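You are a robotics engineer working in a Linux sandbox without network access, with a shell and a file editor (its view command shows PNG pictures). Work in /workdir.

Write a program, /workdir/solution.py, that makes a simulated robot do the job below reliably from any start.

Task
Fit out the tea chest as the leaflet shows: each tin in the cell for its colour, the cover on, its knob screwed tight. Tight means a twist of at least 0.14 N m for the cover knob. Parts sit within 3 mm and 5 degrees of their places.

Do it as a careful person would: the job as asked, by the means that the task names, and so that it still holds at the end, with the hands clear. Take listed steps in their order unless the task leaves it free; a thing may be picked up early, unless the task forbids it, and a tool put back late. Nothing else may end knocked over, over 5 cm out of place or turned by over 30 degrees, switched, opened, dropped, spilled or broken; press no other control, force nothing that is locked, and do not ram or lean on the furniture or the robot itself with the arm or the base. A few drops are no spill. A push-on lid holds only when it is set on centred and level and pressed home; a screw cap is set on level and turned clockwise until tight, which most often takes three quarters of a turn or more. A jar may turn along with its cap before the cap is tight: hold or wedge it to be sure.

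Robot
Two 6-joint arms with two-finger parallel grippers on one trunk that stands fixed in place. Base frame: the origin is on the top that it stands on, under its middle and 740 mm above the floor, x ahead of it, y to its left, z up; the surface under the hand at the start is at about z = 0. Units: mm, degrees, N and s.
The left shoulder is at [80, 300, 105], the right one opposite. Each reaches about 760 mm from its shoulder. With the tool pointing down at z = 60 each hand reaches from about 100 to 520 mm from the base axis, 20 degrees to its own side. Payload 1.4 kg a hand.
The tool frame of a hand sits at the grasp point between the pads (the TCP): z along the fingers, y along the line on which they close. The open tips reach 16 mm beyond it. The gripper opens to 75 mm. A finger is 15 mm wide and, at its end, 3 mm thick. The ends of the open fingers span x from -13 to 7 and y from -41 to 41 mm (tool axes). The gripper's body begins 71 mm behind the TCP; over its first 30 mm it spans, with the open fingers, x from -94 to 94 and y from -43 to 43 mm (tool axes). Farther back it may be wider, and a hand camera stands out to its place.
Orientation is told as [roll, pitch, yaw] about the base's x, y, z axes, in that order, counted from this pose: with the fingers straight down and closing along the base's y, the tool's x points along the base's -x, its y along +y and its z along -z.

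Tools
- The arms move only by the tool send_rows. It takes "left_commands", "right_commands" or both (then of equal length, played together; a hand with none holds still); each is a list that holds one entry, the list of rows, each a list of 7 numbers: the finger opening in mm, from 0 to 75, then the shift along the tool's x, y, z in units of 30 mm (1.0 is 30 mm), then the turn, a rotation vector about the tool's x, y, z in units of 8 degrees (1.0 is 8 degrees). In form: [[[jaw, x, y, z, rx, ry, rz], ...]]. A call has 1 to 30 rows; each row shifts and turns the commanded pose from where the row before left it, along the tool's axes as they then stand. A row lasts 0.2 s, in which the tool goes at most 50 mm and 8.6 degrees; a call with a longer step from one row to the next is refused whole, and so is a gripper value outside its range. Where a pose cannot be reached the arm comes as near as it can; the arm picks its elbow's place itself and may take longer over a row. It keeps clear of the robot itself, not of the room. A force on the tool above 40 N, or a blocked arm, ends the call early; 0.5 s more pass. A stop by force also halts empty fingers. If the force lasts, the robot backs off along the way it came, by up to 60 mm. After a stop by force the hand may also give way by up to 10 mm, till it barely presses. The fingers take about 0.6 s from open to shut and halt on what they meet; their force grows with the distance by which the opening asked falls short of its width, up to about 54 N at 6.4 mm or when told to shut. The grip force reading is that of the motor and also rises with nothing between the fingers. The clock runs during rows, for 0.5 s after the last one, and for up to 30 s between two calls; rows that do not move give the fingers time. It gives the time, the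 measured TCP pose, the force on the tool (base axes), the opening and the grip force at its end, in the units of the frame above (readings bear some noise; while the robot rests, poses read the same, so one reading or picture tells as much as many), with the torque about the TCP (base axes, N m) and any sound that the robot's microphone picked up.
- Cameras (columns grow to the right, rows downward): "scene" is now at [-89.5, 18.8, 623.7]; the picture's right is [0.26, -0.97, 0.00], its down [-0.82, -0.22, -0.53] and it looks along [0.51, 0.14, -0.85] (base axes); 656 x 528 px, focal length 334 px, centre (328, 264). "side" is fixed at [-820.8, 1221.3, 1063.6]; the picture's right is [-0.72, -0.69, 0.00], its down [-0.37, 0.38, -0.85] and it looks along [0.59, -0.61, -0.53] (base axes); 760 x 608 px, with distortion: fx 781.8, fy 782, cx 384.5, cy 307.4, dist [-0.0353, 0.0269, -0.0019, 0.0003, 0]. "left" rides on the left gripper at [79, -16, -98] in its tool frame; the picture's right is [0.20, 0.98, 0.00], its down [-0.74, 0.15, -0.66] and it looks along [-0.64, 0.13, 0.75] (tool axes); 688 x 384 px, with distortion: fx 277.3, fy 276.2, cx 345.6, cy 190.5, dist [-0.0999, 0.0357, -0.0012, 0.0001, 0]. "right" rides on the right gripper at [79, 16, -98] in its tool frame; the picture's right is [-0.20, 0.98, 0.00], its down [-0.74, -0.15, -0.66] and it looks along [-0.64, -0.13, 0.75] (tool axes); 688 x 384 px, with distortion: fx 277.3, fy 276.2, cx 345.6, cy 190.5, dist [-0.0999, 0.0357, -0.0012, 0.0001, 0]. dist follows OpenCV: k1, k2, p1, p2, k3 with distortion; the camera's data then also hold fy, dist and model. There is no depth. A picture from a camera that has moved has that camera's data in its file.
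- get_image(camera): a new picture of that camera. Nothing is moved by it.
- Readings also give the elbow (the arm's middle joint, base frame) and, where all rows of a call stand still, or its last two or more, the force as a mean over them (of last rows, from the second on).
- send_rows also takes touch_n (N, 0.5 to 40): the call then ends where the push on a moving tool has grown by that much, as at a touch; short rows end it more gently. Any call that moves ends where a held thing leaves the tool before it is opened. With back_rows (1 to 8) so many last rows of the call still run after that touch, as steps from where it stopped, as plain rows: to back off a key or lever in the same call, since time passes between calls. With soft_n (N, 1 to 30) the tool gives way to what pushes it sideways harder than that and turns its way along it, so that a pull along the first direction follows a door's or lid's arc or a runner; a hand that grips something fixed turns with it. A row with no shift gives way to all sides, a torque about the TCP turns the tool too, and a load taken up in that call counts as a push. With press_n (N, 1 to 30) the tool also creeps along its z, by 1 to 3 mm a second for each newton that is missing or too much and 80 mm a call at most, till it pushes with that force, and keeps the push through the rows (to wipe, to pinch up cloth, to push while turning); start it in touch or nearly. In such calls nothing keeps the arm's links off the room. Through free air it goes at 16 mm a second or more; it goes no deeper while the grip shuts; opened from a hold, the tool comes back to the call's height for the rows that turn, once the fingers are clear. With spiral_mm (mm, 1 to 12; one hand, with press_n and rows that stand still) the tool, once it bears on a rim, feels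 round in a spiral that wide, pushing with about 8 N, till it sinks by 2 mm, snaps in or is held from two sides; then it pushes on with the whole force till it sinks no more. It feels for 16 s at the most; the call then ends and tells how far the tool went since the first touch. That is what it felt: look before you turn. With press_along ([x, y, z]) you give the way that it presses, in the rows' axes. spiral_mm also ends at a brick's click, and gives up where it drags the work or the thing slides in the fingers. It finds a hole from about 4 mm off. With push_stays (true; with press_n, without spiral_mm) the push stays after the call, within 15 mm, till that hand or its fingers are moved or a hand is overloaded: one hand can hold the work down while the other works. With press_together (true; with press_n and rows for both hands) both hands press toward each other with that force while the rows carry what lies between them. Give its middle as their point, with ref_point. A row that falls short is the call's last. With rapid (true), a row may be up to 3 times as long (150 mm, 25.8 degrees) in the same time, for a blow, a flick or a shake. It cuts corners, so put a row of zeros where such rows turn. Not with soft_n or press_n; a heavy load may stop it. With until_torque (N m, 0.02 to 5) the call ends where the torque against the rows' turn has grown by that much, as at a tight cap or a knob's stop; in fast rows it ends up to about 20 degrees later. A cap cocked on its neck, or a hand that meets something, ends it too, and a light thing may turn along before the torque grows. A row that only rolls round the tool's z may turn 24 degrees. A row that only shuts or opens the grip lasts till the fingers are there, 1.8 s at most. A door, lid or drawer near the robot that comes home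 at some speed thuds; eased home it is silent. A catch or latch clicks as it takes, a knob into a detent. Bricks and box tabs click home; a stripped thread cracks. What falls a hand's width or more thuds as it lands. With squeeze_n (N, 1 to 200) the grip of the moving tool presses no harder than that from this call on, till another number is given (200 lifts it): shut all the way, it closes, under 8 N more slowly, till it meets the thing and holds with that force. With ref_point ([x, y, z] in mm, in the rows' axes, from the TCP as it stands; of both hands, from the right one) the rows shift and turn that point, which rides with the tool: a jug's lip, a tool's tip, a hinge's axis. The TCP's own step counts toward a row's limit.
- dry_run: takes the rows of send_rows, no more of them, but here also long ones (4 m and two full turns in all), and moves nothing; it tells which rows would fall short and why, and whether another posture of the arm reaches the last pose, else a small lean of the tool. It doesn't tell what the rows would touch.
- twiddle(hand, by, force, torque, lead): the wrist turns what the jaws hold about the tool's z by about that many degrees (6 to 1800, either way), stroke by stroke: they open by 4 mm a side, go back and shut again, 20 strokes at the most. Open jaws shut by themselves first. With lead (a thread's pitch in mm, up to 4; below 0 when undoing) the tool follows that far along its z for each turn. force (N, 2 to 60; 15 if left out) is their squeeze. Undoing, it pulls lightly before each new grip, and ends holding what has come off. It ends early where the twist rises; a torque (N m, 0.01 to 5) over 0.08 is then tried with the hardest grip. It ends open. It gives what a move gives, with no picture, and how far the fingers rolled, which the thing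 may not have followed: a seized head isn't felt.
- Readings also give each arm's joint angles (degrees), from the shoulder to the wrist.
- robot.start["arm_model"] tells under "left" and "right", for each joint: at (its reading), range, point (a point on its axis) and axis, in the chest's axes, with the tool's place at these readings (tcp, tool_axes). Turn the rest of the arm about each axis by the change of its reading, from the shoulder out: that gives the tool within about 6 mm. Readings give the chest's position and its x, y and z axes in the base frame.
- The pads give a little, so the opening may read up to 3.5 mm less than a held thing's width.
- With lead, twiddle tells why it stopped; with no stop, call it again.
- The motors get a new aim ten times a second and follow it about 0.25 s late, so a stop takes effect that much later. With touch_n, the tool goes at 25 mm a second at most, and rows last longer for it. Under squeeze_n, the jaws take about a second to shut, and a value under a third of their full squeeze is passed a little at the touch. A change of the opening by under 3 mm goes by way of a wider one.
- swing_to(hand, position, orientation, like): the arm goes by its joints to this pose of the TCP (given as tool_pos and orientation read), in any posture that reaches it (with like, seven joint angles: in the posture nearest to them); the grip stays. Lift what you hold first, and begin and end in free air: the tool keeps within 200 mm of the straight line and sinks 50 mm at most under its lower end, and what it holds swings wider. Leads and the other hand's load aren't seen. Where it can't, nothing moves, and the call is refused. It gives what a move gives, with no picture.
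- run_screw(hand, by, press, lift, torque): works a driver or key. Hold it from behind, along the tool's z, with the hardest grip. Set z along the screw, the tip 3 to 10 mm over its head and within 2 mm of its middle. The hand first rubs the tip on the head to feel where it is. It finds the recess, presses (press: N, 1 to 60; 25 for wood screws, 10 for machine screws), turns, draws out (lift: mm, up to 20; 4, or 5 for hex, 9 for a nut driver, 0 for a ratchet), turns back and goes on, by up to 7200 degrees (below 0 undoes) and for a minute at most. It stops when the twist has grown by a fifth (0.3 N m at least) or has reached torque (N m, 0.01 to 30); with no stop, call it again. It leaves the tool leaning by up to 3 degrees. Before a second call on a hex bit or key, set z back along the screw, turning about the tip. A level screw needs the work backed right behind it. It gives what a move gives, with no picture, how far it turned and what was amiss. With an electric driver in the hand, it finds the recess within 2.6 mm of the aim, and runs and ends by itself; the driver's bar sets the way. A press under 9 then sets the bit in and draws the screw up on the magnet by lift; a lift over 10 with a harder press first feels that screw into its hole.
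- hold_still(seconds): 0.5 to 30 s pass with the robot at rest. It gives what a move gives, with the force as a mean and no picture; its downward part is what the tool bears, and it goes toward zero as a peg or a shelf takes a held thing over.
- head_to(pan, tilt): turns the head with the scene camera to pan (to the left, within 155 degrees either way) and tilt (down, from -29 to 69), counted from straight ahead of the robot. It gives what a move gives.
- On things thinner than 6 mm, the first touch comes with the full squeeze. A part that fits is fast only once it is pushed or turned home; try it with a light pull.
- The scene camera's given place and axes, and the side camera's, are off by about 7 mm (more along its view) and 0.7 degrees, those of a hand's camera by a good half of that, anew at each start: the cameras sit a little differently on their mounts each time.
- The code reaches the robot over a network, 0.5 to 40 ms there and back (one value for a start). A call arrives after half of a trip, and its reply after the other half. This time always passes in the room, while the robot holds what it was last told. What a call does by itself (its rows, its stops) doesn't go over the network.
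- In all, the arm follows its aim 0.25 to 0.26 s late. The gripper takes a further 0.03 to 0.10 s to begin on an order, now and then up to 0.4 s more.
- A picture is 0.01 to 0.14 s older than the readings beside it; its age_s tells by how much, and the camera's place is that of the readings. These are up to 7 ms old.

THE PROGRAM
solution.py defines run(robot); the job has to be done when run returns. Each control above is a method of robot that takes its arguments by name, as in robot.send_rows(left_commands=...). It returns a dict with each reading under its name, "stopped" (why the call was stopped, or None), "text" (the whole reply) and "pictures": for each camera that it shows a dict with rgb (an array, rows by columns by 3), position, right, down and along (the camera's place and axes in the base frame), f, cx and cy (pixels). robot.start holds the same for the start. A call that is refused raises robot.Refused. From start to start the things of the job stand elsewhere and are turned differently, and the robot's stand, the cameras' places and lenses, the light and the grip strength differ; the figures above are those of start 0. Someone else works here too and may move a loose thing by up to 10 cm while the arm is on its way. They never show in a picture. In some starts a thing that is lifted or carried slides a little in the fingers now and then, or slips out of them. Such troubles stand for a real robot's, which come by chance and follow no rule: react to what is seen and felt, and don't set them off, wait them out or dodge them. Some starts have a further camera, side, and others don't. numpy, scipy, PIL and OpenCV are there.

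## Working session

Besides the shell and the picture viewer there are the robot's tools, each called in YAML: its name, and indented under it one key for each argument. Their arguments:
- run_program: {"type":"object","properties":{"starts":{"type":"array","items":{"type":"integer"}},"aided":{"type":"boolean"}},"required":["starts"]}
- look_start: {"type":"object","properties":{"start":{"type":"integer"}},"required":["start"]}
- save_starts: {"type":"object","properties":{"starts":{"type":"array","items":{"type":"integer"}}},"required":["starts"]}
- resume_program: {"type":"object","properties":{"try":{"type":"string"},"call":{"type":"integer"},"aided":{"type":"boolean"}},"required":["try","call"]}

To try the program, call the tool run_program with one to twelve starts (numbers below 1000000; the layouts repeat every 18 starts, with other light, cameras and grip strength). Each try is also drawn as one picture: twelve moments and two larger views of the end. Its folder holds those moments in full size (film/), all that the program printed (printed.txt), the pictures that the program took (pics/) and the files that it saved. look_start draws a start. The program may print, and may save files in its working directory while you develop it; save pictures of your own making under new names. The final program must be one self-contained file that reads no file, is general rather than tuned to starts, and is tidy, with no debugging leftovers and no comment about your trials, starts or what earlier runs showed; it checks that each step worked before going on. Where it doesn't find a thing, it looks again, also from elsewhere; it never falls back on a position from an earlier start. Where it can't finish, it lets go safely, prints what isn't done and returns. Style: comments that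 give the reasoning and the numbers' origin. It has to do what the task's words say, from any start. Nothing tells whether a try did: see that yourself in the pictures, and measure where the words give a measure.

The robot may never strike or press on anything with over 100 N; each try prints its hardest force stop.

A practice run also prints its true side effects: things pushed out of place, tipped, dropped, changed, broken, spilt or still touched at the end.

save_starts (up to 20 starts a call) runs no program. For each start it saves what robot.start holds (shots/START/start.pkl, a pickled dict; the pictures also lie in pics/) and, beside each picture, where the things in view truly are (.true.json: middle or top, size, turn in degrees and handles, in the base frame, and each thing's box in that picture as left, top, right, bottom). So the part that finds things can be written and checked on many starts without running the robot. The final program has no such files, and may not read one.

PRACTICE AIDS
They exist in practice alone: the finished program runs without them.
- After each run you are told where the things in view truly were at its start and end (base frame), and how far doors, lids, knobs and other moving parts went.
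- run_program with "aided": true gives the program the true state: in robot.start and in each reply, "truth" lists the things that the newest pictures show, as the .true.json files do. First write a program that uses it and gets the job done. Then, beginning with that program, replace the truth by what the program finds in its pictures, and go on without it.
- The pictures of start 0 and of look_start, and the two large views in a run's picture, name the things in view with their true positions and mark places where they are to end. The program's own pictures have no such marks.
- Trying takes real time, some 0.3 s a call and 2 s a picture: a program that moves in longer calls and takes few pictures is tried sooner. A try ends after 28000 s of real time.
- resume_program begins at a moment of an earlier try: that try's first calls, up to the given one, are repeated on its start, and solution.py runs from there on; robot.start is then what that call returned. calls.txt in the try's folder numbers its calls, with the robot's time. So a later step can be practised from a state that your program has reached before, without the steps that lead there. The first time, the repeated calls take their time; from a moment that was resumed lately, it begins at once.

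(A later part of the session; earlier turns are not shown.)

```bash
cd /workdir && cat src/00_head.py src/50_arm.py
```

```text
"""Fit out the tea chest in the leaflet's order: dividers, tins, cover, knob.

Units are mm, degrees, N and s. A pose is a 4 x 4 matrix in the base frame.
"""
import collections
import contextlib
import copy
import functools
import itertools
import math

import cv2
import numpy as np
from scipy.ndimage import gaussian_filter1d, maximum_filter1d
from scipy.optimize import least_squares
from scipy.sparse.csgraph import dijkstra
from scipy.spatial import ConvexHull, KDTree
from scipy.spatial.transform import Rotation
# ---------------------------------------------------------------- one arm


class Setback(Exception):
    """A step didn't go as planned, perhaps because a thing isn't where it was thought to be."""

    def __init__(self, reason, thing=None):
        super().__init__(reason)
        self.thing = thing


class Missing(Setback):
    def __init__(self, thing):
        super().__init__("the %s isn't where it was expected" % thing.name, thing)


class Calibration:
    """Where the tool and its camera truly are for given joint readings.

    The unknowns, in order: the joints' zeros, the pose of the arm's foot, the pose of the
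    camera on the hand, and how far four of the joints sag (degrees per N m). Their sigmas
    follow the robot's description; the usual sag and the gears' play are measured ones.
    """

    USUAL = np.r_[np.zeros(18), 0.05, 0.07, 0.35, 0.85]
    SIGMA = np.r_[[2.2] * 6, 22, 16, 5, 0.8, 0.8, 1.5, 2.5, 2.5, 3.5, [0.3] * 3, 0.04, 0.12, 0.2, 0.3]
    PLAY = np.array([0.15, 0.05, 0.03, 0.05, 0.07, 0.08])

    def __init__(self, side):
        self.side = side
        self.values, self.load = self.USUAL.copy(), np.zeros(4)
        self.sightings = []  # (posture, the chest's pose, that pose as the camera saw it, weight)
        self.fingers = []    # (the hand's pose as its camera saw it, weight)

    def mount(self):
        return nudged(camera_mount(self.side), self.values[12:18])

    def foot(self):
        stated = frame(shoulder(self.side))
        return nudged(stated, self.values[6:12]) @ inverse(stated)

    def sag(self, joints):
        chain = links(self.side, joints)
        return np.r_[0, self.values[18:], 0] * (weight_torques(*chain) + load_torques(*chain, self.load))

    def tool(self, joints, lean=0.0):
        """lean tells, from -1 to 1, which way each joint last turned."""
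        true = joints + self.values[:6] + self.sag(joints) - self.PLAY * lean
        return self.foot() @ tool_pose(self.side, true)

    def joints(self, pose):
        """The readings at which the tool truly has this pose; None beyond reach."""
        true = joints_for(self.side, inverse(self.foot()) @ pose)
        if leeway(true) < -10:
            return None
        return true - self.values[:6] - self.sag(true - self.values[:6])

    @staticmethod
    def weight(spread, floor):
        return np.linalg.cholesky(np.linalg.inv(spread + np.diag(np.square(floor)))).T

    def misses(self):
        mount = self.mount()
        return np.array([weight @ change_between(chest, self.tool(*posture) @ mount @ seen)
                         for posture, chest, seen, weight in self.sightings])

    def see_fingers(self, view, opening):
        hand, view = Hand(self.side, opening, None), copy.copy(view)
        view.pose, view.screens = np.eye(4), []
        fit = Fit(hand, [view], inverse(camera_mount(self.side)), [4, 4, 4, 0.6, 0.6, 0.6])
        note('fingers', opening, change_between(inverse(camera_mount(self.side)), fit.pose), fit.count, '%.2f' % fit.share, np.sqrt(np.diag(fit.spread)))  #DEV
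        if fit.share > 0.5:
            self.fingers.append((fit.pose, self.weight(fit.spread, [0.8, 0.4, 0.8, 0.1, 0.1, 0.1])))

    def solve(self):
        def residuals(values):
            self.values = values
            fingers = [weight @ change_between(np.eye(4), self.mount() @ seen) / len(self.fingers) ** 0.5
                       for seen, weight in self.fingers]
            return np.r_[self.misses().ravel(), np.ravel(fingers), (values - self.USUAL) / self.SIGMA]

        self.values = least_squares(residuals, self.values, x_scale=self.SIGMA, loss="soft_l1",
                                    f_scale=2.5, max_nfev=6).x


class Arm:
    """Moves one arm and knows its state. All poses are true ones.

    The joints are springs with friction, and the hand gives way by about 5 mm a newton
    sideways and 2 mm a newton upward. So a light push is made by aiming a little beyond
    what is touched, and the readings tell whether the hand got through.
    """

    def __init__(self, robot, name):
        self.robot, self.name = robot, name
        self.side = 1 if name == "left" else -1
        self.calibration = Calibration(self.side)
        self.joints, self.lean = None, np.zeros(6)
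        self.load, self.grip = None, None  # what is held, and its pose in the tool's axes
        self.read(robot.start)
        self.start_afresh()
        # How far each joint trails its aim, turning up and turning down; learnt on the way.
        self.drag = np.array([[0.3, 0.65, 0.6, 0.35, 0.4, 0.4], [0.3, 0.7, 0.55, 0.35, 0.4, 0.4]])
        self.jaw = OPEN

    def start_afresh(self):
        """At the start and after a stop, rows count from where the arm stands."""
        self.aim = self.joints     # what the motors were last told
        self.wanted = self.joints  # the same without the lead that friction needs
        self.sense = np.zeros(6)   # which way each joint is being led, from -1 to 1
        self.commanded = tool_pose(self.side, self.joints)  # the sum of all rows

    def read(self, reply):
        joints = np.delete(reply[self.name + "_joint angles"], 2)  # the third joint is a dummy
        # The angles come rounded to 0.1 degree; the tool's place, good to 0.1 mm, refines them.
        lever = levers(self.side, joints)
        miss = reply[self.name + "_tool_pos"] - tool_pose(self.side, joints)[:3, 3]
        joints = joints + lever.T @ np.linalg.solve(lever @ lever.T + (0.12 / 0.03) ** 2 * np.eye(3), miss)
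        if self.joints is not None:
            moved = np.where(np.abs(joints - self.joints) > 0.11, joints - self.joints, 0)
            self.lean = np.clip(self.lean + moved / Calibration.PLAY, -1, 1)
        self.joints = joints
        self.opening = reply[self.name + "_gripper_width"]
        self.force = np.array(reply.get(self.name + "_mean force", reply[self.name + "_ft_force"]))
        self.moment = np.array(reply[self.name + "_moment"])
        if self.load:
            self.load.pose = self.tool @ self.grip
        self.reply = reply  #DEV

    @property
    def tool(self):
        return self.calibration.tool(self.joints, self.lean)

    @property
    def is_empty(self):
        """Whether the fingers have shut on nothing. The thinnest part reads 3 mm."""
        return self.opening < 1.5

    @property
    def is_resting(self):
        return np.abs(self.joints - REST)[1:].max() < 4

    @property
    def pace(self):
        """The speed for long ways, in mm/s."""
        return 110 if self.load else 220

    def view(self):
        picture = self.robot.get_image(camera=self.name)["pictures"][self.name]
        view = View(picture, self.tool @ self.calibration.mount())
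        view.screens = [Hand(self.side, self.opening, self.tool)]
        keep(self, view, picture)  #DEV
        return view

    def reach(self, pose):
        joints = self.calibration.joints(pose)
        if leeway(joints) < 0:
            raise Setback("a pose is beyond the %s arm's reach" % self.name)
        return joints

    def row_to(self, aim):
        """The next row. The robot reads three decimals, so what they leave out goes into the next one."""
        row = (change_between(self.commanded, tool_pose(self.side, aim)) / ROW_UNITS).round(3)
        self.aim, self.commanded = aim, nudged(self.commanded, row * ROW_UNITS)
        return [float(self.jaw), *row.tolist()]

    def split(self, a, b):
        """The step from one aim to another, halved until each piece is less than a row's
        50 mm and 8.6 degrees."""
        change = change_between(tool_pose(self.side, a), tool_pose(self.side, b))
        if length(change[:3]) < 49 and length(change[3:]) < 8.5:
            return [b]
        return self.split(a, (a + b) / 2) + self.split((a + b) / 2, b)

    def play(self, aims, **how):
        """Sends joint aims as rows."""
        steps = [step for a, b in zip([self.aim, *aims], aims) for step in self.split(a, b)]
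        for first in range(0, len(steps), 30):
            rows = [self.row_to(aim) for aim in steps[first:first + 30]]
            self.heed(self.robot.send_rows(**{self.name + "_commands": [rows]}, **how))

    def anchor(self):
        """The robot's sum of the rows strays from this one by about 0.03 degrees a call.
        A swing to the present aim, which hardly moves the arm, makes the two equal again."""
        if leeway(self.aim) > 1:
            pose = tool_pose(self.side, self.aim)
            angles = Rotation.from_matrix(pose[:3, :3] @ TOOL_DOWN).as_euler("xyz", degrees=True)
            with contextlib.suppress(self.robot.Refused):  # the next one will do as well
                reply = self.robot.swing_to(hand=self.name, position=pose[:3, 3].tolist(),
                                            orientation=angles.tolist(), like=np.insert(self.aim, 2, 0).tolist())
                self.commanded = pose
                self.heed(reply)

    def heed(self, reply):
        """Reads the reply to a move, and raises a setback if that was cut short or the load is gone."""
        self.read(reply)
        heard(self)  #DEV
        if reply["stopped"] or "short by" in reply["text"]:
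            self.start_afresh()
            self.check_load(gone="left the tool" in reply["text"])
            raise Setback("the %s arm %s" % (self.name, reply["stopped"] or "fell short"))
        self.check_load(gone=self.is_empty)

    def check_load(self, gone):
        load = self.load
        if load and gone:
            self.bear(None)
            raise Missing(load)

    def droop(self, posture):
        """By how much the load pulls the joints off their aims."""
        return load_torques(*links(self.side, posture), self.calibration.load) / STIFFNESS

    def bear(self, load, grip=None):
        self.load, self.grip = load, grip
        self.calibration.load = np.r_[carry(grip, load.solids[0].middle), load.WEIGHT] if load else np.zeros(4)

    def follow(self, postures):
        """Goes through postures, one a row, leading each joint by as much as it trails."""
        aims = []
        for posture in postures:
            self.sense = np.clip(self.sense + (posture - self.wanted) / 0.1, -1, 1)
            self.wanted = posture
            lead = self.sense * np.where(self.sense > 0, *self.drag)
            aims.append(np.clip(posture + lead - self.droop(posture), LOWEST, HIGHEST))
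        self.play(aims)

    def move(self, postures, speed):
        """Moves through free air, straight in joint space, at a speed in mm/s."""
        corners = np.array([self.joints, *postures])
        fine = np.vstack([np.linspace(a, b, 4, endpoint=False) for a, b in zip(corners, corners[1:])]
                         + [corners[-1]])
        poses = [tool_pose(self.side, joints) for joints in fine]
        steps = np.array([change_between(a, b) for a, b in zip(poses, poses[1:])])
        # A row lasts 0.2 s and may turn by 8.6 degrees. The first and last go at half pace.
        rows = np.maximum(length(steps[:, :3]) / (0.2 * speed), length(steps[:, 3:]) / min(7.5, speed / 12))
        clock = np.r_[0, np.cumsum(rows + 1e-9)]
        pace = np.ones(math.ceil(clock[-1] + min(1.0, clock[-1] / 2)))
        pace[[0, -1]] = 0.5
        times = np.cumsum(pace) / pace.sum() * clock[-1]
        self.wanted = self.joints
        self.follow(np.array([np.interp(times, clock, column) for column in fine.T]).T)
        if length(tool_pose(self.side, self.joints)[:3, 3] - poses[-1][:3, 3]) > 14:
            self.relax()
            raise Setback("something holds the %s arm back" % self.name)
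        turned = (np.abs(self.sense) == 1) & (np.abs(corners[-1] - corners[0]) > 0.12)
        trail = np.clip((self.aim + self.droop(self.joints) - self.joints) * self.sense, -0.3, 1.3)
        for drag, sense in zip(self.drag, (1, -1)):
            drag += 0.4 * (trail - drag) * (turned & (self.sense == sense))

    def line(self, start, end, count):
        change = change_between(start, end)
        return [self.reach(nudged(start, change * (k + 1) / count)) for k in range(count)]

    def glide(self, pose, speed=60):
        """Moves the tool along a straight line through free air."""
        start = self.tool
        self.move(self.line(start, pose, 1 + int(length(pose[:3, 3] - start[:3, 3]) / 12)), speed)

    def push(self, poses, rows):
        """Aims through poses, in so many rows each, whatever holds the hand back."""
        poses = [self.calibration.tool(self.wanted), *poses]
        self.follow([joints for a, b in zip(poses, poses[1:]) for joints in self.line(a, b, rows)])

    def settle(self, pose, point, slack, speed=60):
        """Brings a point (in the tool's axes) to within a slack of where a pose has it,
        seen from above. Shoulder and elbow only move in jumps, so the last trims are left
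        to the first joint and the wrist."""
        self.glide(pose, speed)
        for _ in range(8):
            tool = self.tool
            miss = carry(pose, point) - carry(tool, point)
            turn = spin_of(pose[:3, :3] @ tool[:3, :3].T)
            if abs(miss[2]) > 1.5 * slack + 0.5 or length(miss) > 5:
                self.glide(pose)
            elif length(miss[:2]) > slack or abs(turn[2]) > 0.4 * slack:
                axes = links(self.side, self.joints)[1]
                at = carry(tool_pose(self.side, self.joints), point)
                effect = np.vstack([levers(self.side, self.joints, at)[:2], 2 * axes[:, 2]]) * [1, 0, 0, 1, 0, 1]
                trim = np.linalg.solve(effect.T @ effect + 0.1 * np.eye(6), effect.T @ np.r_[miss[:2], 2 * turn[2]])
                self.move([self.joints + trim], speed)
            else:
                break
        note('settled', _, miss, turn)  #DEV
        if length(carry(pose, point) - carry(self.tool, point)) > slack + 4:
            self.relax()
            raise Setback("the %s arm doesn't come to its aim" % self.name)

    def relax(self):
        self.wanted, self.sense = self.joints, np.zeros(6)
        self.play([(self.aim + self.joints) / 2, self.joints])

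    def set_jaw(self, opening, **how):
        self.jaw = opening
        self.play([self.aim] * 2, **how)

    def body(self, joints=None, margin=0.0):
        """The arm as things, to hide others or to stand in their way. The first two are its foot."""
        joints = self.joints if joints is None else joints
        points = carry(self.calibration.foot(), links(self.side, joints + self.calibration.values[:6])[0])
        spans = [(points[0] * [1, 1, 0], points[0] + 40 * Z, 52)]
        for a, b, radius in ((1, 2, 50), (2, 3, 50), (3, 4, 48)):
            over = 35 * unit(points[b] - points[a])
            spans.append((points[a] - over, points[b] + over, radius))
        pieces = [Thing("arm's plate", frame(spans[0][0]), [Solid((0, 0, 0), (38, 102, 4))]),
                  *[rod("arm", *span) for span in spans],
                  Hand(self.side, self.opening, self.calibration.tool(joints))]
        for piece in pieces:
            piece.margin = margin
        return pieces

    def clearances(self, postures, obstacles, opening=None, cargo=None):
        """For each posture, the least distance from the arm, its hand and a cargo (points in
        the tool's axes) to the obstacles."""
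        return self.gaps(postures, obstacles, opening, cargo).min(0)

    def gaps(self, postures, obstacles, opening=None, cargo=None):
        skin = hand_shape(self.side, round(self.opening if opening is None else opening))[1]
        if cargo is not None:
            skin = np.vstack([skin, cargo])
        foot, points = self.calibration.foot(), []
        for posture in postures:
            axles, _, tool = links(self.side, posture + self.calibration.values[:6] + self.calibration.sag(posture))
            points.append(np.vstack([np.linspace(axles[1], axles[2], 7)[4:6],
                                     np.linspace(axles[2], axles[3], 7), axles[4], carry(tool, skin)]))
        points, radii = carry(foot, np.array(points)), np.r_[[48.0] * 10, np.zeros(len(skin))]
        return np.array([(thing.distance(points) - radii).min(1) for thing in obstacles])

    def own_gap(self, posture, opening=OPEN):
        """How far the hand is from where the robot would halt it for coming too near to its
        own upper arm or to a foot. The sizes are fitted to dry_run's verdicts, to within 5 mm."""
        axles, _, tool = links(self.side, posture)
        skin = hand_shape(self.side, round(opening))[1]
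        points, along = carry(tool, skin), unit(axles[2] - axles[1])
        beside = points - axles[1] - np.outer(np.maximum((points - axles[1]) @ along, 0), along)
        return min((length(beside) - np.where(skin[:, 0] > 60, 39.5, 48.5)).min(),  # camera, else
                   Solid(axles[0] * [1, 1, 0], (38, 101, 60)).distance(points).min(),
                   Solid(axles[0] * [1, -1, 0], (38, 101, 60)).distance(points).min() - 6)

    def lifted(self, joints, height):
        """A posture with the hand higher. Pointing straight down, the tool can't rise far,
        so it leans outward, and goes in or out, by as much as it must."""
        tool = self.calibration.tool(joints)
        pivot = carry(tool, self.grip[:3, 3] if self.load else TIP * Z)
        outward = unit((pivot - shoulder(self.side)) * [1, 1, 0])
        for slope, lean in itertools.product((0, -0.3, 0.3, -0.8, 0.8), range(0, 45, 4)):
            moved = frame(pivot + height * (Z + slope * outward), spin(lean * np.cross(outward, Z)))
            higher = self.calibration.joints(moved @ frame(-pivot) @ tool)
            if leeway(higher) > 2 and self.own_gap(higher) > min(10, self.own_gap(joints) + 1):
                return higher
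        return joints

    def route(self, goal, obstacles):
        """The shortest way to a posture that keeps 22 mm from each obstacle, or, near its
        ends, nearly as much as these have. None if there is no such way."""
        ends, opening = np.array([self.joints, goal]), max(self.opening, self.jaw)
        cargo = carry(self.grip, self.load.skin()) if self.load else None

        def tips_and_gaps(postures):
            own = [2.5 * self.own_gap(posture, opening) for posture in postures]  # 9 mm will do
            return (np.array([tool_pose(self.side, posture)[:3, 3] for posture in postures]),
                    np.vstack([self.gaps(postures, obstacles, opening, cargo), own]).T)

        def are_free(postures):
            tips, gaps = tips_and_gaps(postures)
            away = np.maximum(length((tips - end_tips[:, None]) * [1, 1, 0.2]) - 20, 0)
            needed = np.minimum(end_gaps, 0.7 * end_gaps)[:, None] - 2 + 0.3 * away[..., None]
            return (gaps >= needed.min(0, initial=22)).all(1)

        end_tips, end_gaps = tips_and_gaps(ends)
        stops = np.array([self.lifted(end, height) for end in ends for height in (30, 60, 100, 170)]
                         + [np.r_[end[0], REST[1:5], roll] for end in ends for roll in (end[5], 0)])
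        dice = np.random.default_rng(0)
        for scattered in (0, 80):  # more stops, strewn about the plain ones, if these don't do
            more = dice.choice(stops, scattered) + dice.normal(size=(scattered, 6)) * 60 / SWEEP
            stops = np.array([stop for stop in (*stops, *more) if leeway(stop) > 0])
            way = shortest_way(np.vstack([ends, stops[are_free(stops)]]), are_free)
            if way:
                return way
        return None


def shortest_way(postures, are_free):
    """From the first posture to the second, by way of others. A leg is only tested once it
    lies on the shortest way that is left."""
    spans = (postures - postures[:, None]) * SWEEP
    costs = length(spans) + 30

    @functools.cache
    def is_free(a, b):
        return are_free(np.linspace(postures[a], postures[b], 2 + int(np.abs(spans[a, b]).max() / 20))).all()

    for _ in range(150):
        totals, following = dijkstra(costs, indices=1, return_predecessors=True)
        if np.isinf(totals[0]):
            break
        way = [0]
        while way[-1] != 1:
            way.append(following[way[-1]])
        blocked = next((leg for leg in zip(way, way[1:]) if not is_free(*leg)), None)
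        if not blocked:
            return list(postures[way[1:]])
        costs[blocked] = costs[blocked[::-1]] = np.inf
    return None
```

```bash
cd /workdir && cat src/70_handling.py src/45_dev.py
```

```text
# ---------------------------------------------------------------- picking and putting

# One carry: a hold (see there) is taken on the part at its start and let go at its goal.
Move = collections.namedtuple("Move", "cost arm hold start goal is_last")


class Handling(Bench):
    """Chooses holds, takes parts up and sets them down."""

    HOVER = 38.0  # over a hold: the tips are then about 20 mm over the part

    # ------------------------------------------------------------ planning

    @property
    def holder(self):
        return next((arm for arm in self.arms if arm.load), None)

    def holds(self, part):
        """The holds on a part; if it is in a hand, first the one that it has now."""
        return ([inverse(self.holder.grip)] if self.holder else []) + part.holds()

    def awkwardness(self, arm, part, tools, opening, rise):
        """For some poses of the tool, how awkward it is to hold a part there and to draw off
        by a rise: near 0 in plenty of room, about 10 where it is tight, inf where it can't be."""
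        costs, postures = np.full(len(tools), np.inf), {}
        # The hand comes from above, and its pads lean by 30 degrees at most.
        for number in np.flatnonzero((tools[:, 2, 2] < -0.45) & (np.abs(tools[:, 2, 1]) < 0.52)):
            tool = tools[number]
            low = arm.calibration.joints(tool)
            high = arm.calibration.joints(drawn_off(tool, rise)) if leeway(low) > 3 else None
            if leeway(high) > 3:
                own = min(arm.own_gap(low, opening + 4), arm.own_gap(high, opening + 4))
                if own > 3:
                    postures[number] = low
                    costs[number] = (12 / min(leeway(low), leeway(high)) + 8 * np.exp(-own / 6)
                                     + 15 * (1 + tool[2, 2]) + 8 * abs(tool[2, 1])
                                     + max(0, 55 - high[2]) / 3  # stretched out, the arm aims badly
                                     + sum(8 * np.exp(-length(low - joints) / 40)
                                           for one, joints in self.mishaps if one is arm))
        if postures:
            near = [thing for thing in self.obstacles(arm, part) if thing.distance(tools[0, :3, 3]) < 400]
            gaps = arm.gaps(postures.values(), near, opening + 4)
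            if length(tools[0, :3, 3] - shoulder(-arm.side)) < 250:
                gaps = np.vstack([gaps, self.elbow_room(arm, postures.values()) - APART - 10])
            costs[list(postures)] += np.where(gaps > 0, 7 * np.exp(-gaps / 3) + 2 * np.exp(-gaps / 12), np.inf).sum(0)
        return costs

    def options(self, part, pose, rise=HOVER):
        """For each arm and hold that works on a part at a pose: how awkward it is, and on
        which twin of the pose it is least so."""
        twins, holds, options = np.array(part.twins(pose)), np.array(self.holds(part)), {}
        openings = np.array([part.openings(hold)[0] for hold in holds])
        for arm, opening in itertools.product(self.arms, set(openings)):
            numbers = np.flatnonzero(openings == opening)
            tools = (twins @ holds[numbers, None]).reshape(-1, 4, 4)
            costs = self.awkwardness(arm, part, tools, opening, rise).reshape(len(numbers), -1)
            options.update({(arm, number): (cost.min() + part.frailty(holds[number]), twins[cost.argmin()])
                            for number, cost in zip(numbers, costs) if cost.min() < np.inf})
        return options

    def free_spots(self, part, rest, count):
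        """Level places in front of the robot with much room around them, far apart and in easy
        reach. The first one suits both arms."""
        spots = self.spots[::7]
        spots = spots[(self.board.distance(spots) < 70) & (spots[:, 0] > 150)]
        under, around_it = spots[:, None] + 50 * circle(8), spots[:, None] + carry(rest, part.skin())
        level = self.grounded(under)[..., 2].min(1) == self.grounded(np.hstack([under, around_it]))[..., 2].max(1)
        reach = np.array([length((spots - shoulder(arm.side))[:, :2]) for arm in self.arms])
        around = [thing for thing in self.obstacles(self.arms[0], part) if thing not in (self.worktop, self.board)]
        middles = spots[:, None] + part.footprint @ rest[:3, :3].T + 20 * Z
        room = np.min([thing.distance(middles) for thing in around], (0, 2))
        worth = (np.minimum(room, 110) - np.abs(reach - 370).min(0) / 6 - length(spots - part.place) / 15
                 - 1000 * ~(level & (room > 45)))
        chosen = [(worth - np.maximum(reach.max(0) - 430, 0) / 2).argmax()]
        while len(chosen) < count:
            worth = worth - 100 * np.exp(-length(spots - spots[chosen[-1]]) / 120)
            chosen.append(worth.argmax())
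        return [spots[number] for number in set(chosen) if level[number] and room[number] > 45]

    def plan(self, part, ends):
        """The first move of the easiest way to one of some ends, each given by its options.
        Where no hold serves both there and here, the part is set down on the way, standing
        or lying, and taken anew."""
        taking = {(self.holder, 0): (0, part.pose)} if self.holder else self.options(part, part.pose)
        holds, stops = self.holds(part), []
        onward = collections.defaultdict(lambda: (np.inf, None, False))  # from each hold: cost, goal, is_last

        def offer(options, further, is_last):
            for key, (cost, twin) in options.items():
                if cost + further < onward[key][0]:
                    onward[key] = cost + further, twin, is_last

        def easiest(options):
            return min((Move(cost + onward[key][0], key[0], holds[key[1]], twin, *onward[key][1:])
                        for key, (cost, twin) in options.items()),
                       key=lambda move: move.cost, default=Move(np.inf, *[None] * 5))

        for end in ends:
            offer(end, 0, True)
        for rests, bearable in ((part.stances(), 20), (part.upsets(), 32)):
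            if taking and rests and easiest(taking).cost > bearable:
                stops += self.stops(part, rests)
                for stop in stops * 3:  # up to three stops in a row, each counting 5
                    offer(stop, 5 + easiest(stop).cost, False)
        move = easiest(taking)
        note('plan', part.name, len(taking), '%.1f' % move.cost, *(() if move.cost == np.inf else (move.arm.name, 'home' if move.is_last else (move.goal[:3, 3].round(), move.goal[:3, 2]), 'tilt %.0f' % angle_between(move.hold[:3, 2], -Z), move.hold[:3, 3].round(), move.arm.calibration.joints(move.start @ move.hold).round(), move.arm.calibration.joints(move.goal @ move.hold).round())))  #DEV
        return move

    def stops(self, part, rests):
        """The options of a part at some free spots."""
        return [self.options(part, frame(spot) @ rest) for rest in rests for spot in self.free_spots(part, rest, 4)]

    def make_room(self, part):
        """Sets aside another part if that makes a part much easier to take."""
        def ease():
            return min((cost for cost, _ in self.options(part, part.pose).values()), default=np.inf)

        cramped = ease()
        for other in sorted(self.things(part, *self.done), key=lambda one: one.distance(part.place)):
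            if other.stances() and other.distance(part.place) < 200:
                pose, other.pose = other.pose, None
                freed, other.pose = ease(), pose
                if freed + 10 < cramped:
                    move = self.plan(other, self.stops(other, other.stances() + other.upsets()[:-1:3]))
                    if move.cost < 40:
                        self.take(other, move)
                        self.set_down(move.arm, move.goal)
                        return True
        return False

    # ------------------------------------------------------------ measuring on the way

    def refit(self, part, view, doubt=None):
        """Corrects a part's pose from a close view. False if it isn't about there."""
        ground = self.grounded(part.place) + FLOOR * Z * self.chest.encloses(part.place)
        variants = part.variants(part.pose, ground) if doubt is None else [(part.pose, doubt, 0)]
        fits = {Fit(part, [view], guess, doubt, self.things(part)): handicap for guess, doubt, handicap in variants}
        fit = max(fits, key=lambda one: (one.share + one.merit) / 2 + 0.02 * one.lines - fits[one])
        pose = part.twin_like(fit.pose, part.pose)
        note('refit', part.name, change_between(part.pose, pose).round(1), fit.count, 'merit %.2f share %.2f exposed %.2f lines %d' % (fit.merit, fit.share, fit.exposed, fit.lines), np.array([f.share for f in fits]))  #DEV
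        # A glare may bleach it and the fingers may hide much of it, so its edges count most.
        is_there = fit.merit > part.ENOUGH or fit.share > 0.65 and (fit.merit > 0.15 or fit.lines > 8)
        if is_there:
            part.pose = pose
        return is_there

    def refit_chest(self, view):
        """The chest stands loose, and what is left of the arm's error differs from place to
        place, so it is measured again wherever something goes in."""
        chest = self.chest
        level = frame([*chest.place[:2], BOARD_TOP], spin(heading(chest.pose[:3, 0]) * Z))
        fit = Fit(chest, [view], level, [3, 3, 1.5, 0.35, 0.35, 1], self.things(chest))
        note('chest', change_between(level, fit.pose), fit.count, '%.2f' % fit.share, np.sqrt(np.diag(fit.spread)))  #DEV
        if fit.count < 30 or fit.share < 0.45:
            return False
        chest.pose = fit.pose
        return True

    def refit_load(self, arm, view):
        part, fits = arm.load, []
        for scale in (1, [4, 1, 4, 1, 4, 1], 0.6):  # the wide search is for a slide in the fingers
            fits.append(Fit(part, [view], part.pose, part.HELD_DOUBT * scale, self.things(part)))
            if fits[-1].share > 0.8:
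                break
        fit = max(fits, key=lambda one: one.share + 0.04 * (one is fits[0]))
        note('load', part.name, change_between(part.pose, fit.pose), fit.count, '%.2f' % fit.share, np.sqrt(np.diag(fit.spread)), 'w', arm.opening)  #DEV
        if fit.share > 0.45:
            part.pose, arm.grip = fit.pose, inverse(arm.tool) @ fit.pose
        return fit.share > 0.45

    # ------------------------------------------------------------ taking and leaving

    def check_neighbours(self, part, view):
        """Someone may have moved a thing next to the part, and so perhaps under the hand."""
        for other in self.parts:
            if other.pose is not None and other is not part and other.distance(part.place) < 170:
                fit = Fit(other, [view], other.pose, other.DOUBT, self.things(other))
                note('   neighbour', other.name, '%.2f %.2f' % (fit.exposed, fit.merit)) if fit.exposed > 0.4 and fit.merit < 0.4 else 0  #DEV
                if fit.exposed > 0.7 and fit.merit < 0.1:
                    raise Missing(other)

    def sight(self, part, move):
        """Brings the hand over a part and measures the part from there."""
        arm, part.pose = move.arm, move.start
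        least = part.openings(move.hold)[0]

        def awkwardness():
            return self.awkwardness(arm, part, np.array([part.pose @ move.hold]), least, self.HOVER)[0]

        planned, hover = awkwardness(), arm.reach(drawn_off(part.pose @ move.hold, self.HOVER))
        # The wider the fingers are open, the less of the part they hide.
        arm.jaw = max(np.linspace(OPEN, least, 5), key=lambda jaw: min(self.room(arm, part, hover, jaw), 14))
        self.travel(arm, arm.lifted(hover, 20))
        for _ in range(3):
            expected = part.pose
            arm.glide(drawn_off(part.pose @ move.hold, self.HOVER))
            view = self.hand_view(arm)
            if not self.refit(part, view):
                raise Missing(part)
            if awkwardness() > planned + 6:
                raise Setback("the %s lies otherwise than it seemed" % part.name)
            if part.is_near(part.pose, expected, 4, 4):
                break
        self.check_neighbours(part, view)

    def room(self, arm, part, posture, opening):
        return min(arm.clearances([posture], self.obstacles(arm, part, self.worktop, self.board), opening)[0],
                   2 * arm.own_gap(posture, opening))

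    def take(self, part, move):
        """Grips a part and lifts it."""
        arm = move.arm
        self.attempt = arm, arm.reach(move.start @ move.hold)
        self.sight(part, move)
        tool, (least, most) = part.pose @ move.hold, part.openings(move.hold)
        # The fingers go down half way between the part and whatever is beside it.
        arm.jaw = max(np.linspace(most, least, 5),
                      key=lambda jaw: min(self.room(arm, part, arm.reach(tool), jaw), 3 + (jaw - least) / 2))
        arm.settle(drawn_off(tool, self.HOVER - 8), TIP * Z, 1.0 + (arm.jaw - least) / 12)
        arm.glide(tool, 40)
        miss = change_between(tool, arm.tool)
        note('at hold', miss.round(1), arm.jaw)  #DEV
        if length(miss[:3]) > 6:
            raise Setback("the fingers don't get round the %s" % part.name)
        if length(miss[[0, 2]]) > 1.5:
            arm.settle(tool, TIP * Z, 1.0)
        self.origin = arm.tool
        arm.set_jaw(0)
        note('gripped', arm.opening, change_between(self.origin, arm.tool).round(1))  #DEV
        if arm.is_empty:
            raise Missing(part)
        # Closing centres the part between the pads, and leaves it as it was along them.
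        along = change_between(self.origin, tool) * [1, 0, 1, 0, 1, 0]
        arm.bear(part, nudged(np.eye(4), along) @ inverse(move.hold))
        if part in self.dividers and part.rails:
            self.racks.append(Thing("rack", part.pose, part.rails))
            part.rails = []
        self.attempt, self.fumbles = (arm, arm.reach(move.goal @ move.hold)), 0
        arm.glide(drawn_off(arm.tool, part.ABOVE if self.chest.encloses(part.place) else self.HOVER - 8), 50)

    def let_go(self, arm, opening, rise):
        """Takes the strain off the arm, so that it doesn't spring, opens and draws off."""
        arm.relax()
        arm.bear(None)
        arm.set_jaw(opening)
        arm.glide(drawn_off(arm.tool, rise), 50)

    def set_down(self, arm, goal):
        self.travel(arm, arm.reach(drawn_off(goal @ inverse(arm.grip), self.HOVER - 8)))
        self.refit_load(arm, self.hand_view(arm))
        self.lower(arm, goal @ inverse(arm.grip))

    def put_back(self, arm):
        self.travel(arm, arm.reach(drawn_off(self.origin, self.HOVER - 8)))
        arm.settle(drawn_off(self.origin, 20), TIP * Z, 1.0)
        self.lower(arm, self.origin)

    def lower(self, arm, tool):
        """Lowers the load until it bears on the ground, and lets go of it."""
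        arm.push([raised(tool, 6), raised(tool, -7)], 4)
        if arm.tool[2, 3] > tool[2, 3] + 8:  # it is caught on an edge, as a divider on its rack
            arm.push([raised(tool, -7) @ frame(aside * Y) for aside in (7, -7, 0)], 4)
        self.let_go(arm, arm.load.openings(inverse(arm.grip))[1], self.HOVER)
import pickle, time, os, resource
cv2.setNumThreads(1)
np.set_printoptions(precision=2, suppress=True, linewidth=200)
DEV = dict(n=0, sketch=False, dir='.', clock=0, calls=0)


def watchdog(seconds):
    import threading, _thread
    for wait, act in ((seconds, _thread.interrupt_main), (seconds + 60, lambda: os._exit(1))):
        timer = threading.Timer(wait, act)
        timer.daemon = True
        timer.start()


def note(*a):
    with open(DEV['dir'] + '/log.txt', 'a') as f:
        print('[%d %.0f]' % (DEV['calls'], DEV['clock']), *a, file=f)


def drawn(fit, view, s=2):
    im = cv2.resize((np.clip(view.rgb[..., ::-1] * 1.2, 0, 1) ** .8 * 255).astype(np.uint8), None, fx=s, fy=s, interpolation=cv2.INTER_CUBIC)
    t = Trace(view, fit.thing, fit.pose, fit.others, 4)
    if len(t.kinds):
        o, sc, _ = t.peaks(1.2)
        for p, a, b in zip(t.pixels, o, sc):
            cv2.circle(im, tuple(int(v) for v in ((p + .5) * s - .5) * 16), 16, (0, 255, 0) if abs(a) < 1.2 and b > .4 else (0, 0, 255), -1, cv2.LINE_AA, 4)
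    cv2.putText(im, '%s n%d %.2f' % (fit.thing.name, fit.count, fit.share), (5, im.shape[0] - 8), 0, .8, (0, 255, 255), 2)
    return im


def sketch(fit):
    if DEV['sketch']:
        DEV['n'] += 1
        cv2.imwrite('%s/f%03d_%03d_%s.jpg' % (DEV['dir'], DEV['calls'], DEV['n'], fit.thing.name.replace(' ', '')), drawn(fit, fit.views[-1]), [cv2.IMWRITE_JPEG_QUALITY, 85])


PLAIN = ('stopped', 'text', 'clock', 'truth', 'pictures', 'chest position', 'chest axes', 'head pan, tilt', 'taken')


class Watched:
    def __init__(self, robot):
        self.robot, self.start, self.Refused = robot, robot.start, robot.Refused
        DEV['truth'] = robot.start.get('truth')
        DEV['t0'] = time.time()

    def __getattr__(self, name):
        def call(**kw):
            DEV['calls'] += 1
            try:
                reply = getattr(self.robot, name)(**kw)
            except self.Refused as e:
                note('REFUSED', name, e)
                raise
            DEV['truth'] = reply.get('truth') or DEV['truth']
            watch_truth(reply)
            DEV['clock'] = reply.get('clock', DEV['clock'])
            odd = {k: v for k, v in reply.items() if k not in PLAIN and not k.startswith(('left_', 'right_')) and 'allow a turn' not in k}
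            if odd or reply['stopped']:
                note('REPLY', name, reply['stopped'], odd)
            return reply
        return call


def heard(arm):
    with open('moves.txt', 'a') as f:
        print(DEV['calls'], arm.name[0], 'at', arm.tool[:3, 3].round(1), 'q', arm.joints.round(0), 'lag', arm.aim - arm.joints, 'F', arm.force.round(1), 'M', arm.moment, 'w', arm.opening, file=f)


def keep(arm, view, picture):
    pickle.dump(dict(picture={k: v for k, v in picture.items() if k != 'rgb'}, pose=view.pose, truth=DEV['truth'], arms=[(a.side, a.joints, a.opening, a.calibration.values) for a in DEV['job'].arms], **(dict(tool=arm.tool, side=arm.side, opening=arm.opening, joints=arm.joints, lean=arm.lean, values=arm.calibration.values) if arm else {})), open('v%03d.pkl' % DEV['calls'], 'wb'))


def truth(name):
    name = {'cover': 'chest cover', 'tea chest': 'tea chest'}.get(name, name.split()[0])
    return [(t['centre'], t['yaw'], t['tilt']) for t in DEV['truth'] or [] if name in t['name']]


def watch_truth(reply):
    for t in reply.get('truth') or []:
        if 'short' not in t['name']:
            last = DEV.setdefault('last', {}).get(t['name'])
            DEV['last'][t['name']] = t['centre']
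            job = DEV.get('job')
            handled = [p.name.split()[0] for p in getattr(job, 'handled', []) + [a.load for a in getattr(job, 'arms', []) if a.load]]
            if last is not None and length(np.subtract(last, t['centre'])) > 5 and {'chest cover': 'cover', 'cover knob': 'knob'}.get(t['name'], t['name'].split()[0]) not in handled:
                note('TRUTH moved', t['name'], last, t['centre'], t['yaw'], t['tilt'])
    for arm in getattr(DEV.get('job'), 'arms', []):
        if arm.load:
            DEV['job'].handled = [arm.load]


class Saver(pickle.Pickler):
    def persistent_id(self, obj):
        if isinstance(obj, Watched):
            return ('robot',)
        if isinstance(obj, View):
            return ('view',)
        if isinstance(obj, type) and globals().get(obj.__name__) is obj:
            return ('class', obj.__name__)


def checkpoint(job, label):
    with open('ck_%d_%s.pk' % (DEV['calls'], label.replace(' ', '')), 'wb') as f:
        Saver(f).dump((job, DEV['calls']))
    note('CHECKPOINT', label, 'real %.0f cpu %.0f mem %.0f' % (time.time() - DEV['t0'], time.process_time(), resource.getrusage(0).ru_maxrss / 1024))


def restored(robot, data):
    import io, base64, zlib

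    class Loader(pickle.Unpickler):
        def persistent_load(self, key):
            return robot if key[0] == 'robot' else None if key[0] == 'view' else globals()[key[1]]
    job, DEV['calls'] = Loader(io.BytesIO(zlib.decompress(base64.b64decode(data)) if isinstance(data, str) else data)).load()
    robot.start.setdefault('pictures', {}).setdefault('scene', dict(position=[-90, 0, 620]))
    fresh = globals().get('Job', Bench)(robot)
    job.__class__ = fresh.__class__
    for a, b in zip(*[[j, *j.arms, *j.parts, *[a.calibration for a in j.arms]] for j in (job, fresh)]):
        for k, v in b.__dict__.items():
            if k not in a.__dict__ or k in ('home', 'colour', 'solids'):
                a.__dict__[k] = v
    job.views = []
    for a in job.arms:
        if length(change_between(a.commanded, tool_pose(a.side, a.aim))) > 0.1:
            a.commanded = tool_pose(a.side, a.aim)
    DEV['job'] = job
    return job


SAVED = None


def drive(robot, steps):
    import traceback
    robot = Watched(robot)
    watchdog(3000)
    try:
        if SAVED:
            job = restored(robot, SAVED)
        else:
            job = DEV['job'] = Job(robot)
            job.survey()
            checkpoint(job, 'cal')
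        steps(job)
    except (Exception, KeyboardInterrupt):
        note(traceback.format_exc()[-900:])
    note('END real %.0f cpu %.0f' % (time.time() - DEV['t0'], time.process_time()))
```

```bash
cd /workdir && cat src/60_bench.py
```

```text
# ---------------------------------------------------------------- the workplace

Find = collections.namedtuple("Find", "merit pose")
APART = 33.0  # the robot halts its arms where their models are about 25 mm apart


class Bench:
    """What is known of the workplace, and how the arms get about and look around in it."""

    def __init__(self, robot):
        self.robot, self.dice = robot, np.random.default_rng(1)
        self.arms = [Arm(robot, "left"), Arm(robot, "right")]
        self.chest, self.cover, self.knob = Chest(), Cover("cover"), Knob("knob")
        self.dividers = [Divider(slot) for slot in range(4)]
        self.tins = [Tin(tea) for tea in TEAS]
        self.parts = [*self.dividers, *self.tins, self.cover, self.knob]  # in the leaflet's order
        head = np.array(robot.start["pictures"]["scene"]["position"])
        self.mast = [rod("mast", 0 * Z, 75 * Z, 48), rod("mast", 60 * Z, head - [45, 0, 110], 26),
                     rod("mast", head - [45, 0, 130], head + [-20, 0, 60], 50)]
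        self.worktop = Thing("worktop", frame(), [Solid((0, 0, -50), (2000, 2000, 50))])
        self.fixtures = [self.worktop, *self.mast]
        self.board = self.leaflet = self.spots = None
        self.racks, self.views, self.done = [], [], []
        self.mishaps = []   # (arm, posture) where the present step went wrong; these are shunned
        self.attempt = None  # the same for what is being tried now
        self.origin = None  # the tool's pose where the part in hand was taken
        self.fumbles = 0    # how many setbacks there have been since
        # While something hasn't been found, it may be anywhere, and as high as the cover's stud.
        self.unseen = [Thing("unseen", frame(), [Solid((0, 0, 0), (2000, 2000, 100))])]
        self.ceiling = True

    def place_fixtures(self):
        """The board lies under the chest, the leaflet leans behind it, and walls stand
        behind and to the right of the worktop."""
        kit = frame(self.chest.place * [1, 1, 0], self.chest.pose[:3, :3])
        self.board = Thing("board", kit, [Solid((25, 0, 0), (160, 430, BOARD_TOP))])
        self.leaflet = Thing("leaflet", nudged(kit, [196, 0, 0, 0, 30, 0]), [Solid((20, 0, 160), (20, 190, 160))])
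        walls = Thing("walls", kit, [Solid((0, -720, 0), (2000, 100, 2000)), Solid((490, 0, 0), (100, 2000, 2000))])
        self.fixtures += [self.board, self.leaflet, walls]
        self.spots = self.grounded(carry(kit, np.mgrid[-410:340:4, -570:580:4, 0:1].reshape(3, -1).T))
        for thing in (self.leaflet, self.mast[0], *[arm.body()[1] for arm in self.arms]):
            self.spots = self.spots[thing.distance(self.spots + 10 * Z) > 0]

    def grounded(self, points):
        """The points of the worktop or the board that lie under some points."""
        flat = points * [1.0, 1, 0]
        return flat + BOARD_TOP * Z * (self.board.distance(flat) < 0)[..., None]

    def things(self, *left_out):
        return [thing for thing in (self.chest, *self.parts, *self.racks)
                if thing.pose is not None and thing not in left_out]

    def other(self, arm):
        return self.arms[arm is self.arms[0]]

    def obstacles(self, arm, *left_out):
        """All that may be in an arm's way, but for the other arm, which can give way."""
        feet = [piece for one in self.arms for piece in one.body()[:2]]
        return self.things(arm.load, *left_out) + self.fixtures + self.unseen * self.ceiling + feet

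    # ------------------------------------------------------------ getting about

    def asides(self, arm):
        """The postures into which an arm can step aside."""
        postures = [REST + [swing, 0, 0, 0, 0, 0] for swing in (0, -25, -50, -80, 25)]
        return list(itertools.compress(postures, arm.clearances(postures, self.fixtures) > 20))

    def elbow_room(self, arm, postures):
        """For each posture of an arm, how far the other arm can get out of its way."""
        other = self.other(arm)
        return np.max([arm.clearances(postures, other.body(aside)[2:]) for aside in self.asides(other)], 0)

    def travel(self, arm, joints):
        """Takes an arm to a posture. The other one first steps aside if it must."""
        other = self.other(arm)
        asides = [other.joints, *self.asides(other)]
        rooms = [arm.clearances([arm.joints, joints], other.body(aside)[2:]) for aside in asides]
        for aside, (now, then) in sorted(zip(asides, rooms), key=lambda pair: -min(pair[1][1], 80)):
            way = then > APART and arm.route(joints, self.obstacles(arm) + other.body(aside, 20))
            if way and aside is not other.joints:
                retreat = now > APART and other.route(aside, self.obstacles(other) + arm.body(margin=20))
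                if not retreat:
                    continue
                other.move(retreat, other.pace)
            if way:
                arm.move(way, arm.pace)
                return arm.anchor()
        if joints is REST or arm.is_resting:
            raise Setback("there is no free way for the %s arm" % arm.name)
        self.rest(arm)  # from there it leaves the other one most room to move
        return self.travel(arm, joints)

    def rest(self, arm):
        if not arm.is_resting:
            self.travel(arm, REST)

    def vantages(self, arm, target, distances, count):
        """Free postures, chosen at random, from which the hand's camera sees a point just
        past the fingertips."""
        dice, mount, found = self.dice, arm.calibration.mount(), []
        outward = heading(target - shoulder(arm.side))
        for _ in range(count):
            axes = (spin(outward * Z) @ spin([dice.uniform(-40, 40), dice.uniform(-50, 5), 0])
                    @ spin(dice.uniform(-115, 115) * Z) @ TOOL_DOWN)
            sight = axes @ mount[:3, :3] @ unit([dice.uniform(-0.3, 0.3), -0.3, 1])
            eye = target - sight * dice.uniform(*distances)
            if sight[2] < -0.6:
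                joints = arm.calibration.joints(frame(eye - axes @ mount[:3, 3], axes))
                if leeway(joints) > 6 and arm.own_gap(joints) > 15:
                    found.append(joints)
        if not found:
            return np.empty((0, 6))
        cargo = carry(arm.grip, arm.load.skin()) if arm.load else None
        room = np.minimum(arm.clearances(found, self.obstacles(arm), cargo=cargo), self.elbow_room(arm, found))
        return np.array(found)[room > 40]

    # ------------------------------------------------------------ looking

    def hand_view(self, arm):
        arm.play([arm.aim])  # lets the joints come to rest
        view = arm.view()
        view.screens += [*self.other(arm).body(), *arm.body()[:3], *self.mast, self.leaflet]
        return view

    def scene_views(self):
        for pan in (0, 40, -40):
            self.robot.head_to(pan=pan, tilt=58)
            self.robot.hold_still(seconds=0.5)  # a picture is older than its camera's pose
            picture = self.robot.get_image(camera="scene")["pictures"]["scene"]
            view = View(picture)
            view.screens = [*self.arms[0].body(), *self.arms[1].body(), *self.mast[:2]]
            keep(None, view, picture)  #DEV
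            yield view

    def close_views(self, target, arm=None, distances=(200, 340), count=3):
        """Hand views of a point from postures far apart, the nearest unhindered one first."""
        arms = [arm] if arm else sorted(self.arms, key=lambda one: length(target - shoulder(one.side)))
        for arm in arms:
            postures = self.vantages(arm, target, distances, 250)
            if len(postures):
                break
        else:
            return
        mount = arm.calibration.mount()
        around = target + 22 * circle(6)
        screens = [thing for thing in self.things() if thing.distance(target) > 5] + self.mast
        hidden = np.array([np.any([thing.hides((arm.calibration.tool(joints) @ mount)[:3, 3], around, 0)
                                   | np.zeros(6, bool) for thing in screens], 0).sum() for joints in postures])
        cost = 40 * hidden + np.abs(postures - arm.joints).max(1)
        for _ in range(count):
            joints = postures[cost.argmin()]
            cost = cost + 200 * np.exp(-length(postures - joints) / 60)
            yield from self.tour(arm, [joints])

    def sweep(self, arm, count=4):
        """Takes hand views of the parts of the worktop that have been seen least."""
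        points = self.spots[::97] + 30 * Z
        postures = np.vstack([self.vantages(arm, target, (260, 400), 60)
                              for target in self.dice.choice(points, 60)])
        trial, mount, gains = self.hand_view(arm), arm.calibration.mount(), []
        seen = sum(view.sharpness(points) for view in (trial, *self.views))
        for joints in postures:
            trial.pose = arm.calibration.tool(joints) @ mount
            gains.append(trial.sharpness(points))
        chosen = []
        for _ in range(count):
            best = np.exp(-(seen + gains) / 1.5).sum(1).argmin()
            seen = seen + gains[best]
            gains[best] = 0 * seen
            chosen.append(postures[best])
        self.views += self.tour(arm, chosen)

    def tour(self, arm, postures):
        """Hand views from some postures, always going on to the nearest one."""
        while postures:
            postures.sort(key=lambda joints: -np.abs(joints - arm.joints).max())
            with contextlib.suppress(Setback):  # one view fewer does no harm
                self.travel(arm, postures.pop())
                yield self.hand_view(arm)

    def perches(self, others, near):
        """Places near a point for the middle of something that rests on or against others."""
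        places = near * [1, 1, 0] + np.mgrid[-200:200:6, -200:200:6, 18:140:6].reshape(3, -1).T
        others = [other for other in others if other.distance(near * [1, 1, 0]) < 240]
        room = np.min([other.distance(places) for other in (*others, self.leaflet)], 0)
        return places[(room > 12) & (room < 40)]

    def spot(self, part, near, radius):
        """Searches the views for a part, within a radius of a point. Gives its finds, the
        best one first."""
        others = self.things(part) + self.mast[:2]
        ground = self.spots[self.spots[:, 2] >= BOARD_TOP * (part in self.dividers)]  # racks stand on the board
        searches = [(part.rests(), ground, 0), (part.upsets(), ground, 0)]
        if part.leanings() and part.last_seen is not None:
            searches.append((part.leanings(), self.perches(others, part.last_seen), 0.05))
        finds = []
        for rests, places, handicap in searches:
            places = places[length((places - near)[:, :2]) < radius]
            if rests and len(places) and all(find.merit < part.SURE for find in finds):
                for guess in guesses_for(part, self.views, rests, places, others):
                    doubt = part.DOUBT.copy()
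                    if not handicap:  # on the ground, its height is known
                        doubt[:3] += (0.5 - doubt[:3]) * guess[2, :3] ** 2
                    merit, pose = borne_out(part, self.views, guess, doubt, others)
                    finds.append(Find(merit - handicap, pose))
        for view in self.views:
            view.matches.clear()  # they take much memory
        finds.sort(key=lambda find: -find.merit)
        note('spot', part.name, *[('%.2f' % merit, pose[:3, 3].round(), pose[:3, 2]) for merit, pose in finds[:1]])  #DEV
        return finds

    def pin_down(self, part):
        """Searches all views for a part. Doubtful finds are looked at from close by, one
        after the other, until one of them convinces."""
        best, visited = Find(part.ENOUGH, None), []
        for find in self.spot(part, 0 * Z, np.inf):
            place = carry(find.pose, part.probes.mean(0))
            if best.merit > 0.62 or find.merit < 0.2 or len(visited) == 4:
                break
            if all(length(place - other) > 70 for other in visited):
                visited.append(place)
                if find.merit < 0.68:
                    self.views += self.close_views(place, count=2)
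                closer = [find] if find.merit >= 0.68 else self.spot(part, place, 70)
                best = max([best, *closer], key=lambda one: one.merit)
        part.pose = best.pose
        return part.pose is not None

    def find(self, parts):
        """Looks from more and more places until all the parts are found."""
        for _ in range(3):
            for arm in self.arms:
                with contextlib.suppress(Setback):
                    self.rest(arm)
            self.views += self.scene_views()
            # The plainest colours come last, when all else that looks like them is known.
            parts = [part for part in sorted(parts, key=lambda one: (one is self.knob, one.colour[0] is None))
                     if not self.pin_down(part)]
            if not parts:
                break
            for arm in self.arms:
                self.sweep(arm)

    def find_again(self, part):
        """Looks for a part that has been moved or has fallen: first around its last place."""
        if part.pose is not None:
            part.last_seen, part.pose = self.grounded(part.place), None
        self.views, self.ceiling = [], True
        for arm in self.arms:
            if not arm.load:
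                arm.jaw = OPEN  # the fingers then hide least
        if part.last_seen is not None:
            self.views += self.close_views(part.last_seen + 30 * Z, distances=(260, 400))
        if not (self.views and self.pin_down(part)):
            self.find([part])
        self.views, self.ceiling = [], part.pose is None
        if part.pose is None:
            raise Missing(part)

    def find_chest(self):
        places = np.mgrid[150:560:5, -500:500:5, BOARD_TOP:BOARD_TOP + 1].reshape(3, -1).T
        for swing in (0, 25):  # the second time with the hands elsewhere
            for arm in self.arms:
                arm.move([arm.lifted(arm.joints, 60), REST + [swing, 0, 0, 0, 0, 0]], 220)
            for view in self.scene_views():
                for guess in guesses_for(self.chest, [view], self.chest.rests(), places):
                    fit = Fit(self.chest, [view], guess, [5, 5, 8, 1, 1, 3])
                    note('chest', fit.pose[:3, 3], fit.merit, fit.exposed)  #DEV
                    if fit.merit > 0.4 and fit.exposed > 0.5:
                        # Its height is known, and tells how far along the line of sight it is.
                        middle = view.on_level(view.project(carry(fit.pose, 20 * Z)), BOARD_TOP + 20)[0]
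                        self.chest.pose = frame(middle - 20 * Z, spin(heading(fit.pose[:3, 0]) * Z))
                        return self.place_fixtures()
        raise Setback("the tea chest is nowhere to be seen")

    # ------------------------------------------------------------ calibrating

    def sight_chest(self, arm, view):
        """Notes how a view shows the chest, for the arm's calibration."""
        known, guess = len(arm.calibration.sightings), self.chest.pose
        if known < 3:  # the error may still be more than from dot to dot
            places = self.spots[length(self.spots - self.chest.place) < 90]
            guess = (guesses_for(self.chest, [view], self.chest.rests(), places) + [guess])[0]
        fit = Fit(self.chest, [view], guess, np.array([12, 12, 10, 2.5, 2.5, 3]) / (1 + known / 4))
        fit = Fit(self.chest, [view], fit.pose, [3, 3, 3, 1, 1, 1])
        note('sight', arm.name, change_between(self.chest.pose, fit.pose), fit.count, '%.2f' % fit.share)  #DEV
        if fit.count < 90 or fit.share < 0.7:
            return False
        weight = Calibration.weight(fit.spread, [0.3] * 3 + [0.06] * 3)
        arm.calibration.sightings.append(
            ((arm.joints, arm.lean), self.chest.pose, inverse(view.pose) @ fit.pose, weight))
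        return True

    def calibrate(self, arm):
        """Looks at the chest from postures as unlike each other as can be, and fits the
        arm's errors to what it sees of the chest and of its own fingers."""
        self.rest(self.other(arm))
        postures = self.vantages(arm, self.chest.place + 20 * Z, (220, 350), 900)
        # The first view, made with all errors still in, is the one nearest to the rest posture.
        chosen = [postures[length(postures - REST).argmin()]]
        while len(chosen) < 10:
            apart = np.min([length((postures - one) / postures.std(0)) for one in chosen], 0)
            chosen.append(postures[apart.argmax()])
        views = []
        for view in self.tour(arm, chosen):
            views.append((view, arm.joints, arm.lean))
            if self.sight_chest(arm, view):
                arm.calibration.see_fingers(view, arm.opening)
                arm.calibration.solve()
        for view, *posture in views:
            view.screens[0].pose = arm.calibration.tool(*posture)
            view.pose = view.screens[0].pose @ arm.calibration.mount()
            self.views.append(view)
        misses = arm.calibration.misses()
        note('calibrated', arm.name, arm.calibration.values, 'misses', np.sqrt((misses ** 2).mean(1)))  #DEV

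    def survey(self):
        self.find_chest()
        for arm in self.arms[::-1]:
            self.calibrate(arm)
        # All places count from the chest as the scene camera saw it, a few cm off at worst.
        # The arms' feet show by how much, and the mast stands between them.
        for piece in self.mast:
            piece.pose[:2, 3] += np.mean([arm.calibration.values[6:8] for arm in self.arms], 0)
        for arm in self.arms:
            self.sweep(arm)
            self.rest(arm)
        self.find(self.parts)
        self.views, self.ceiling = [], False
```

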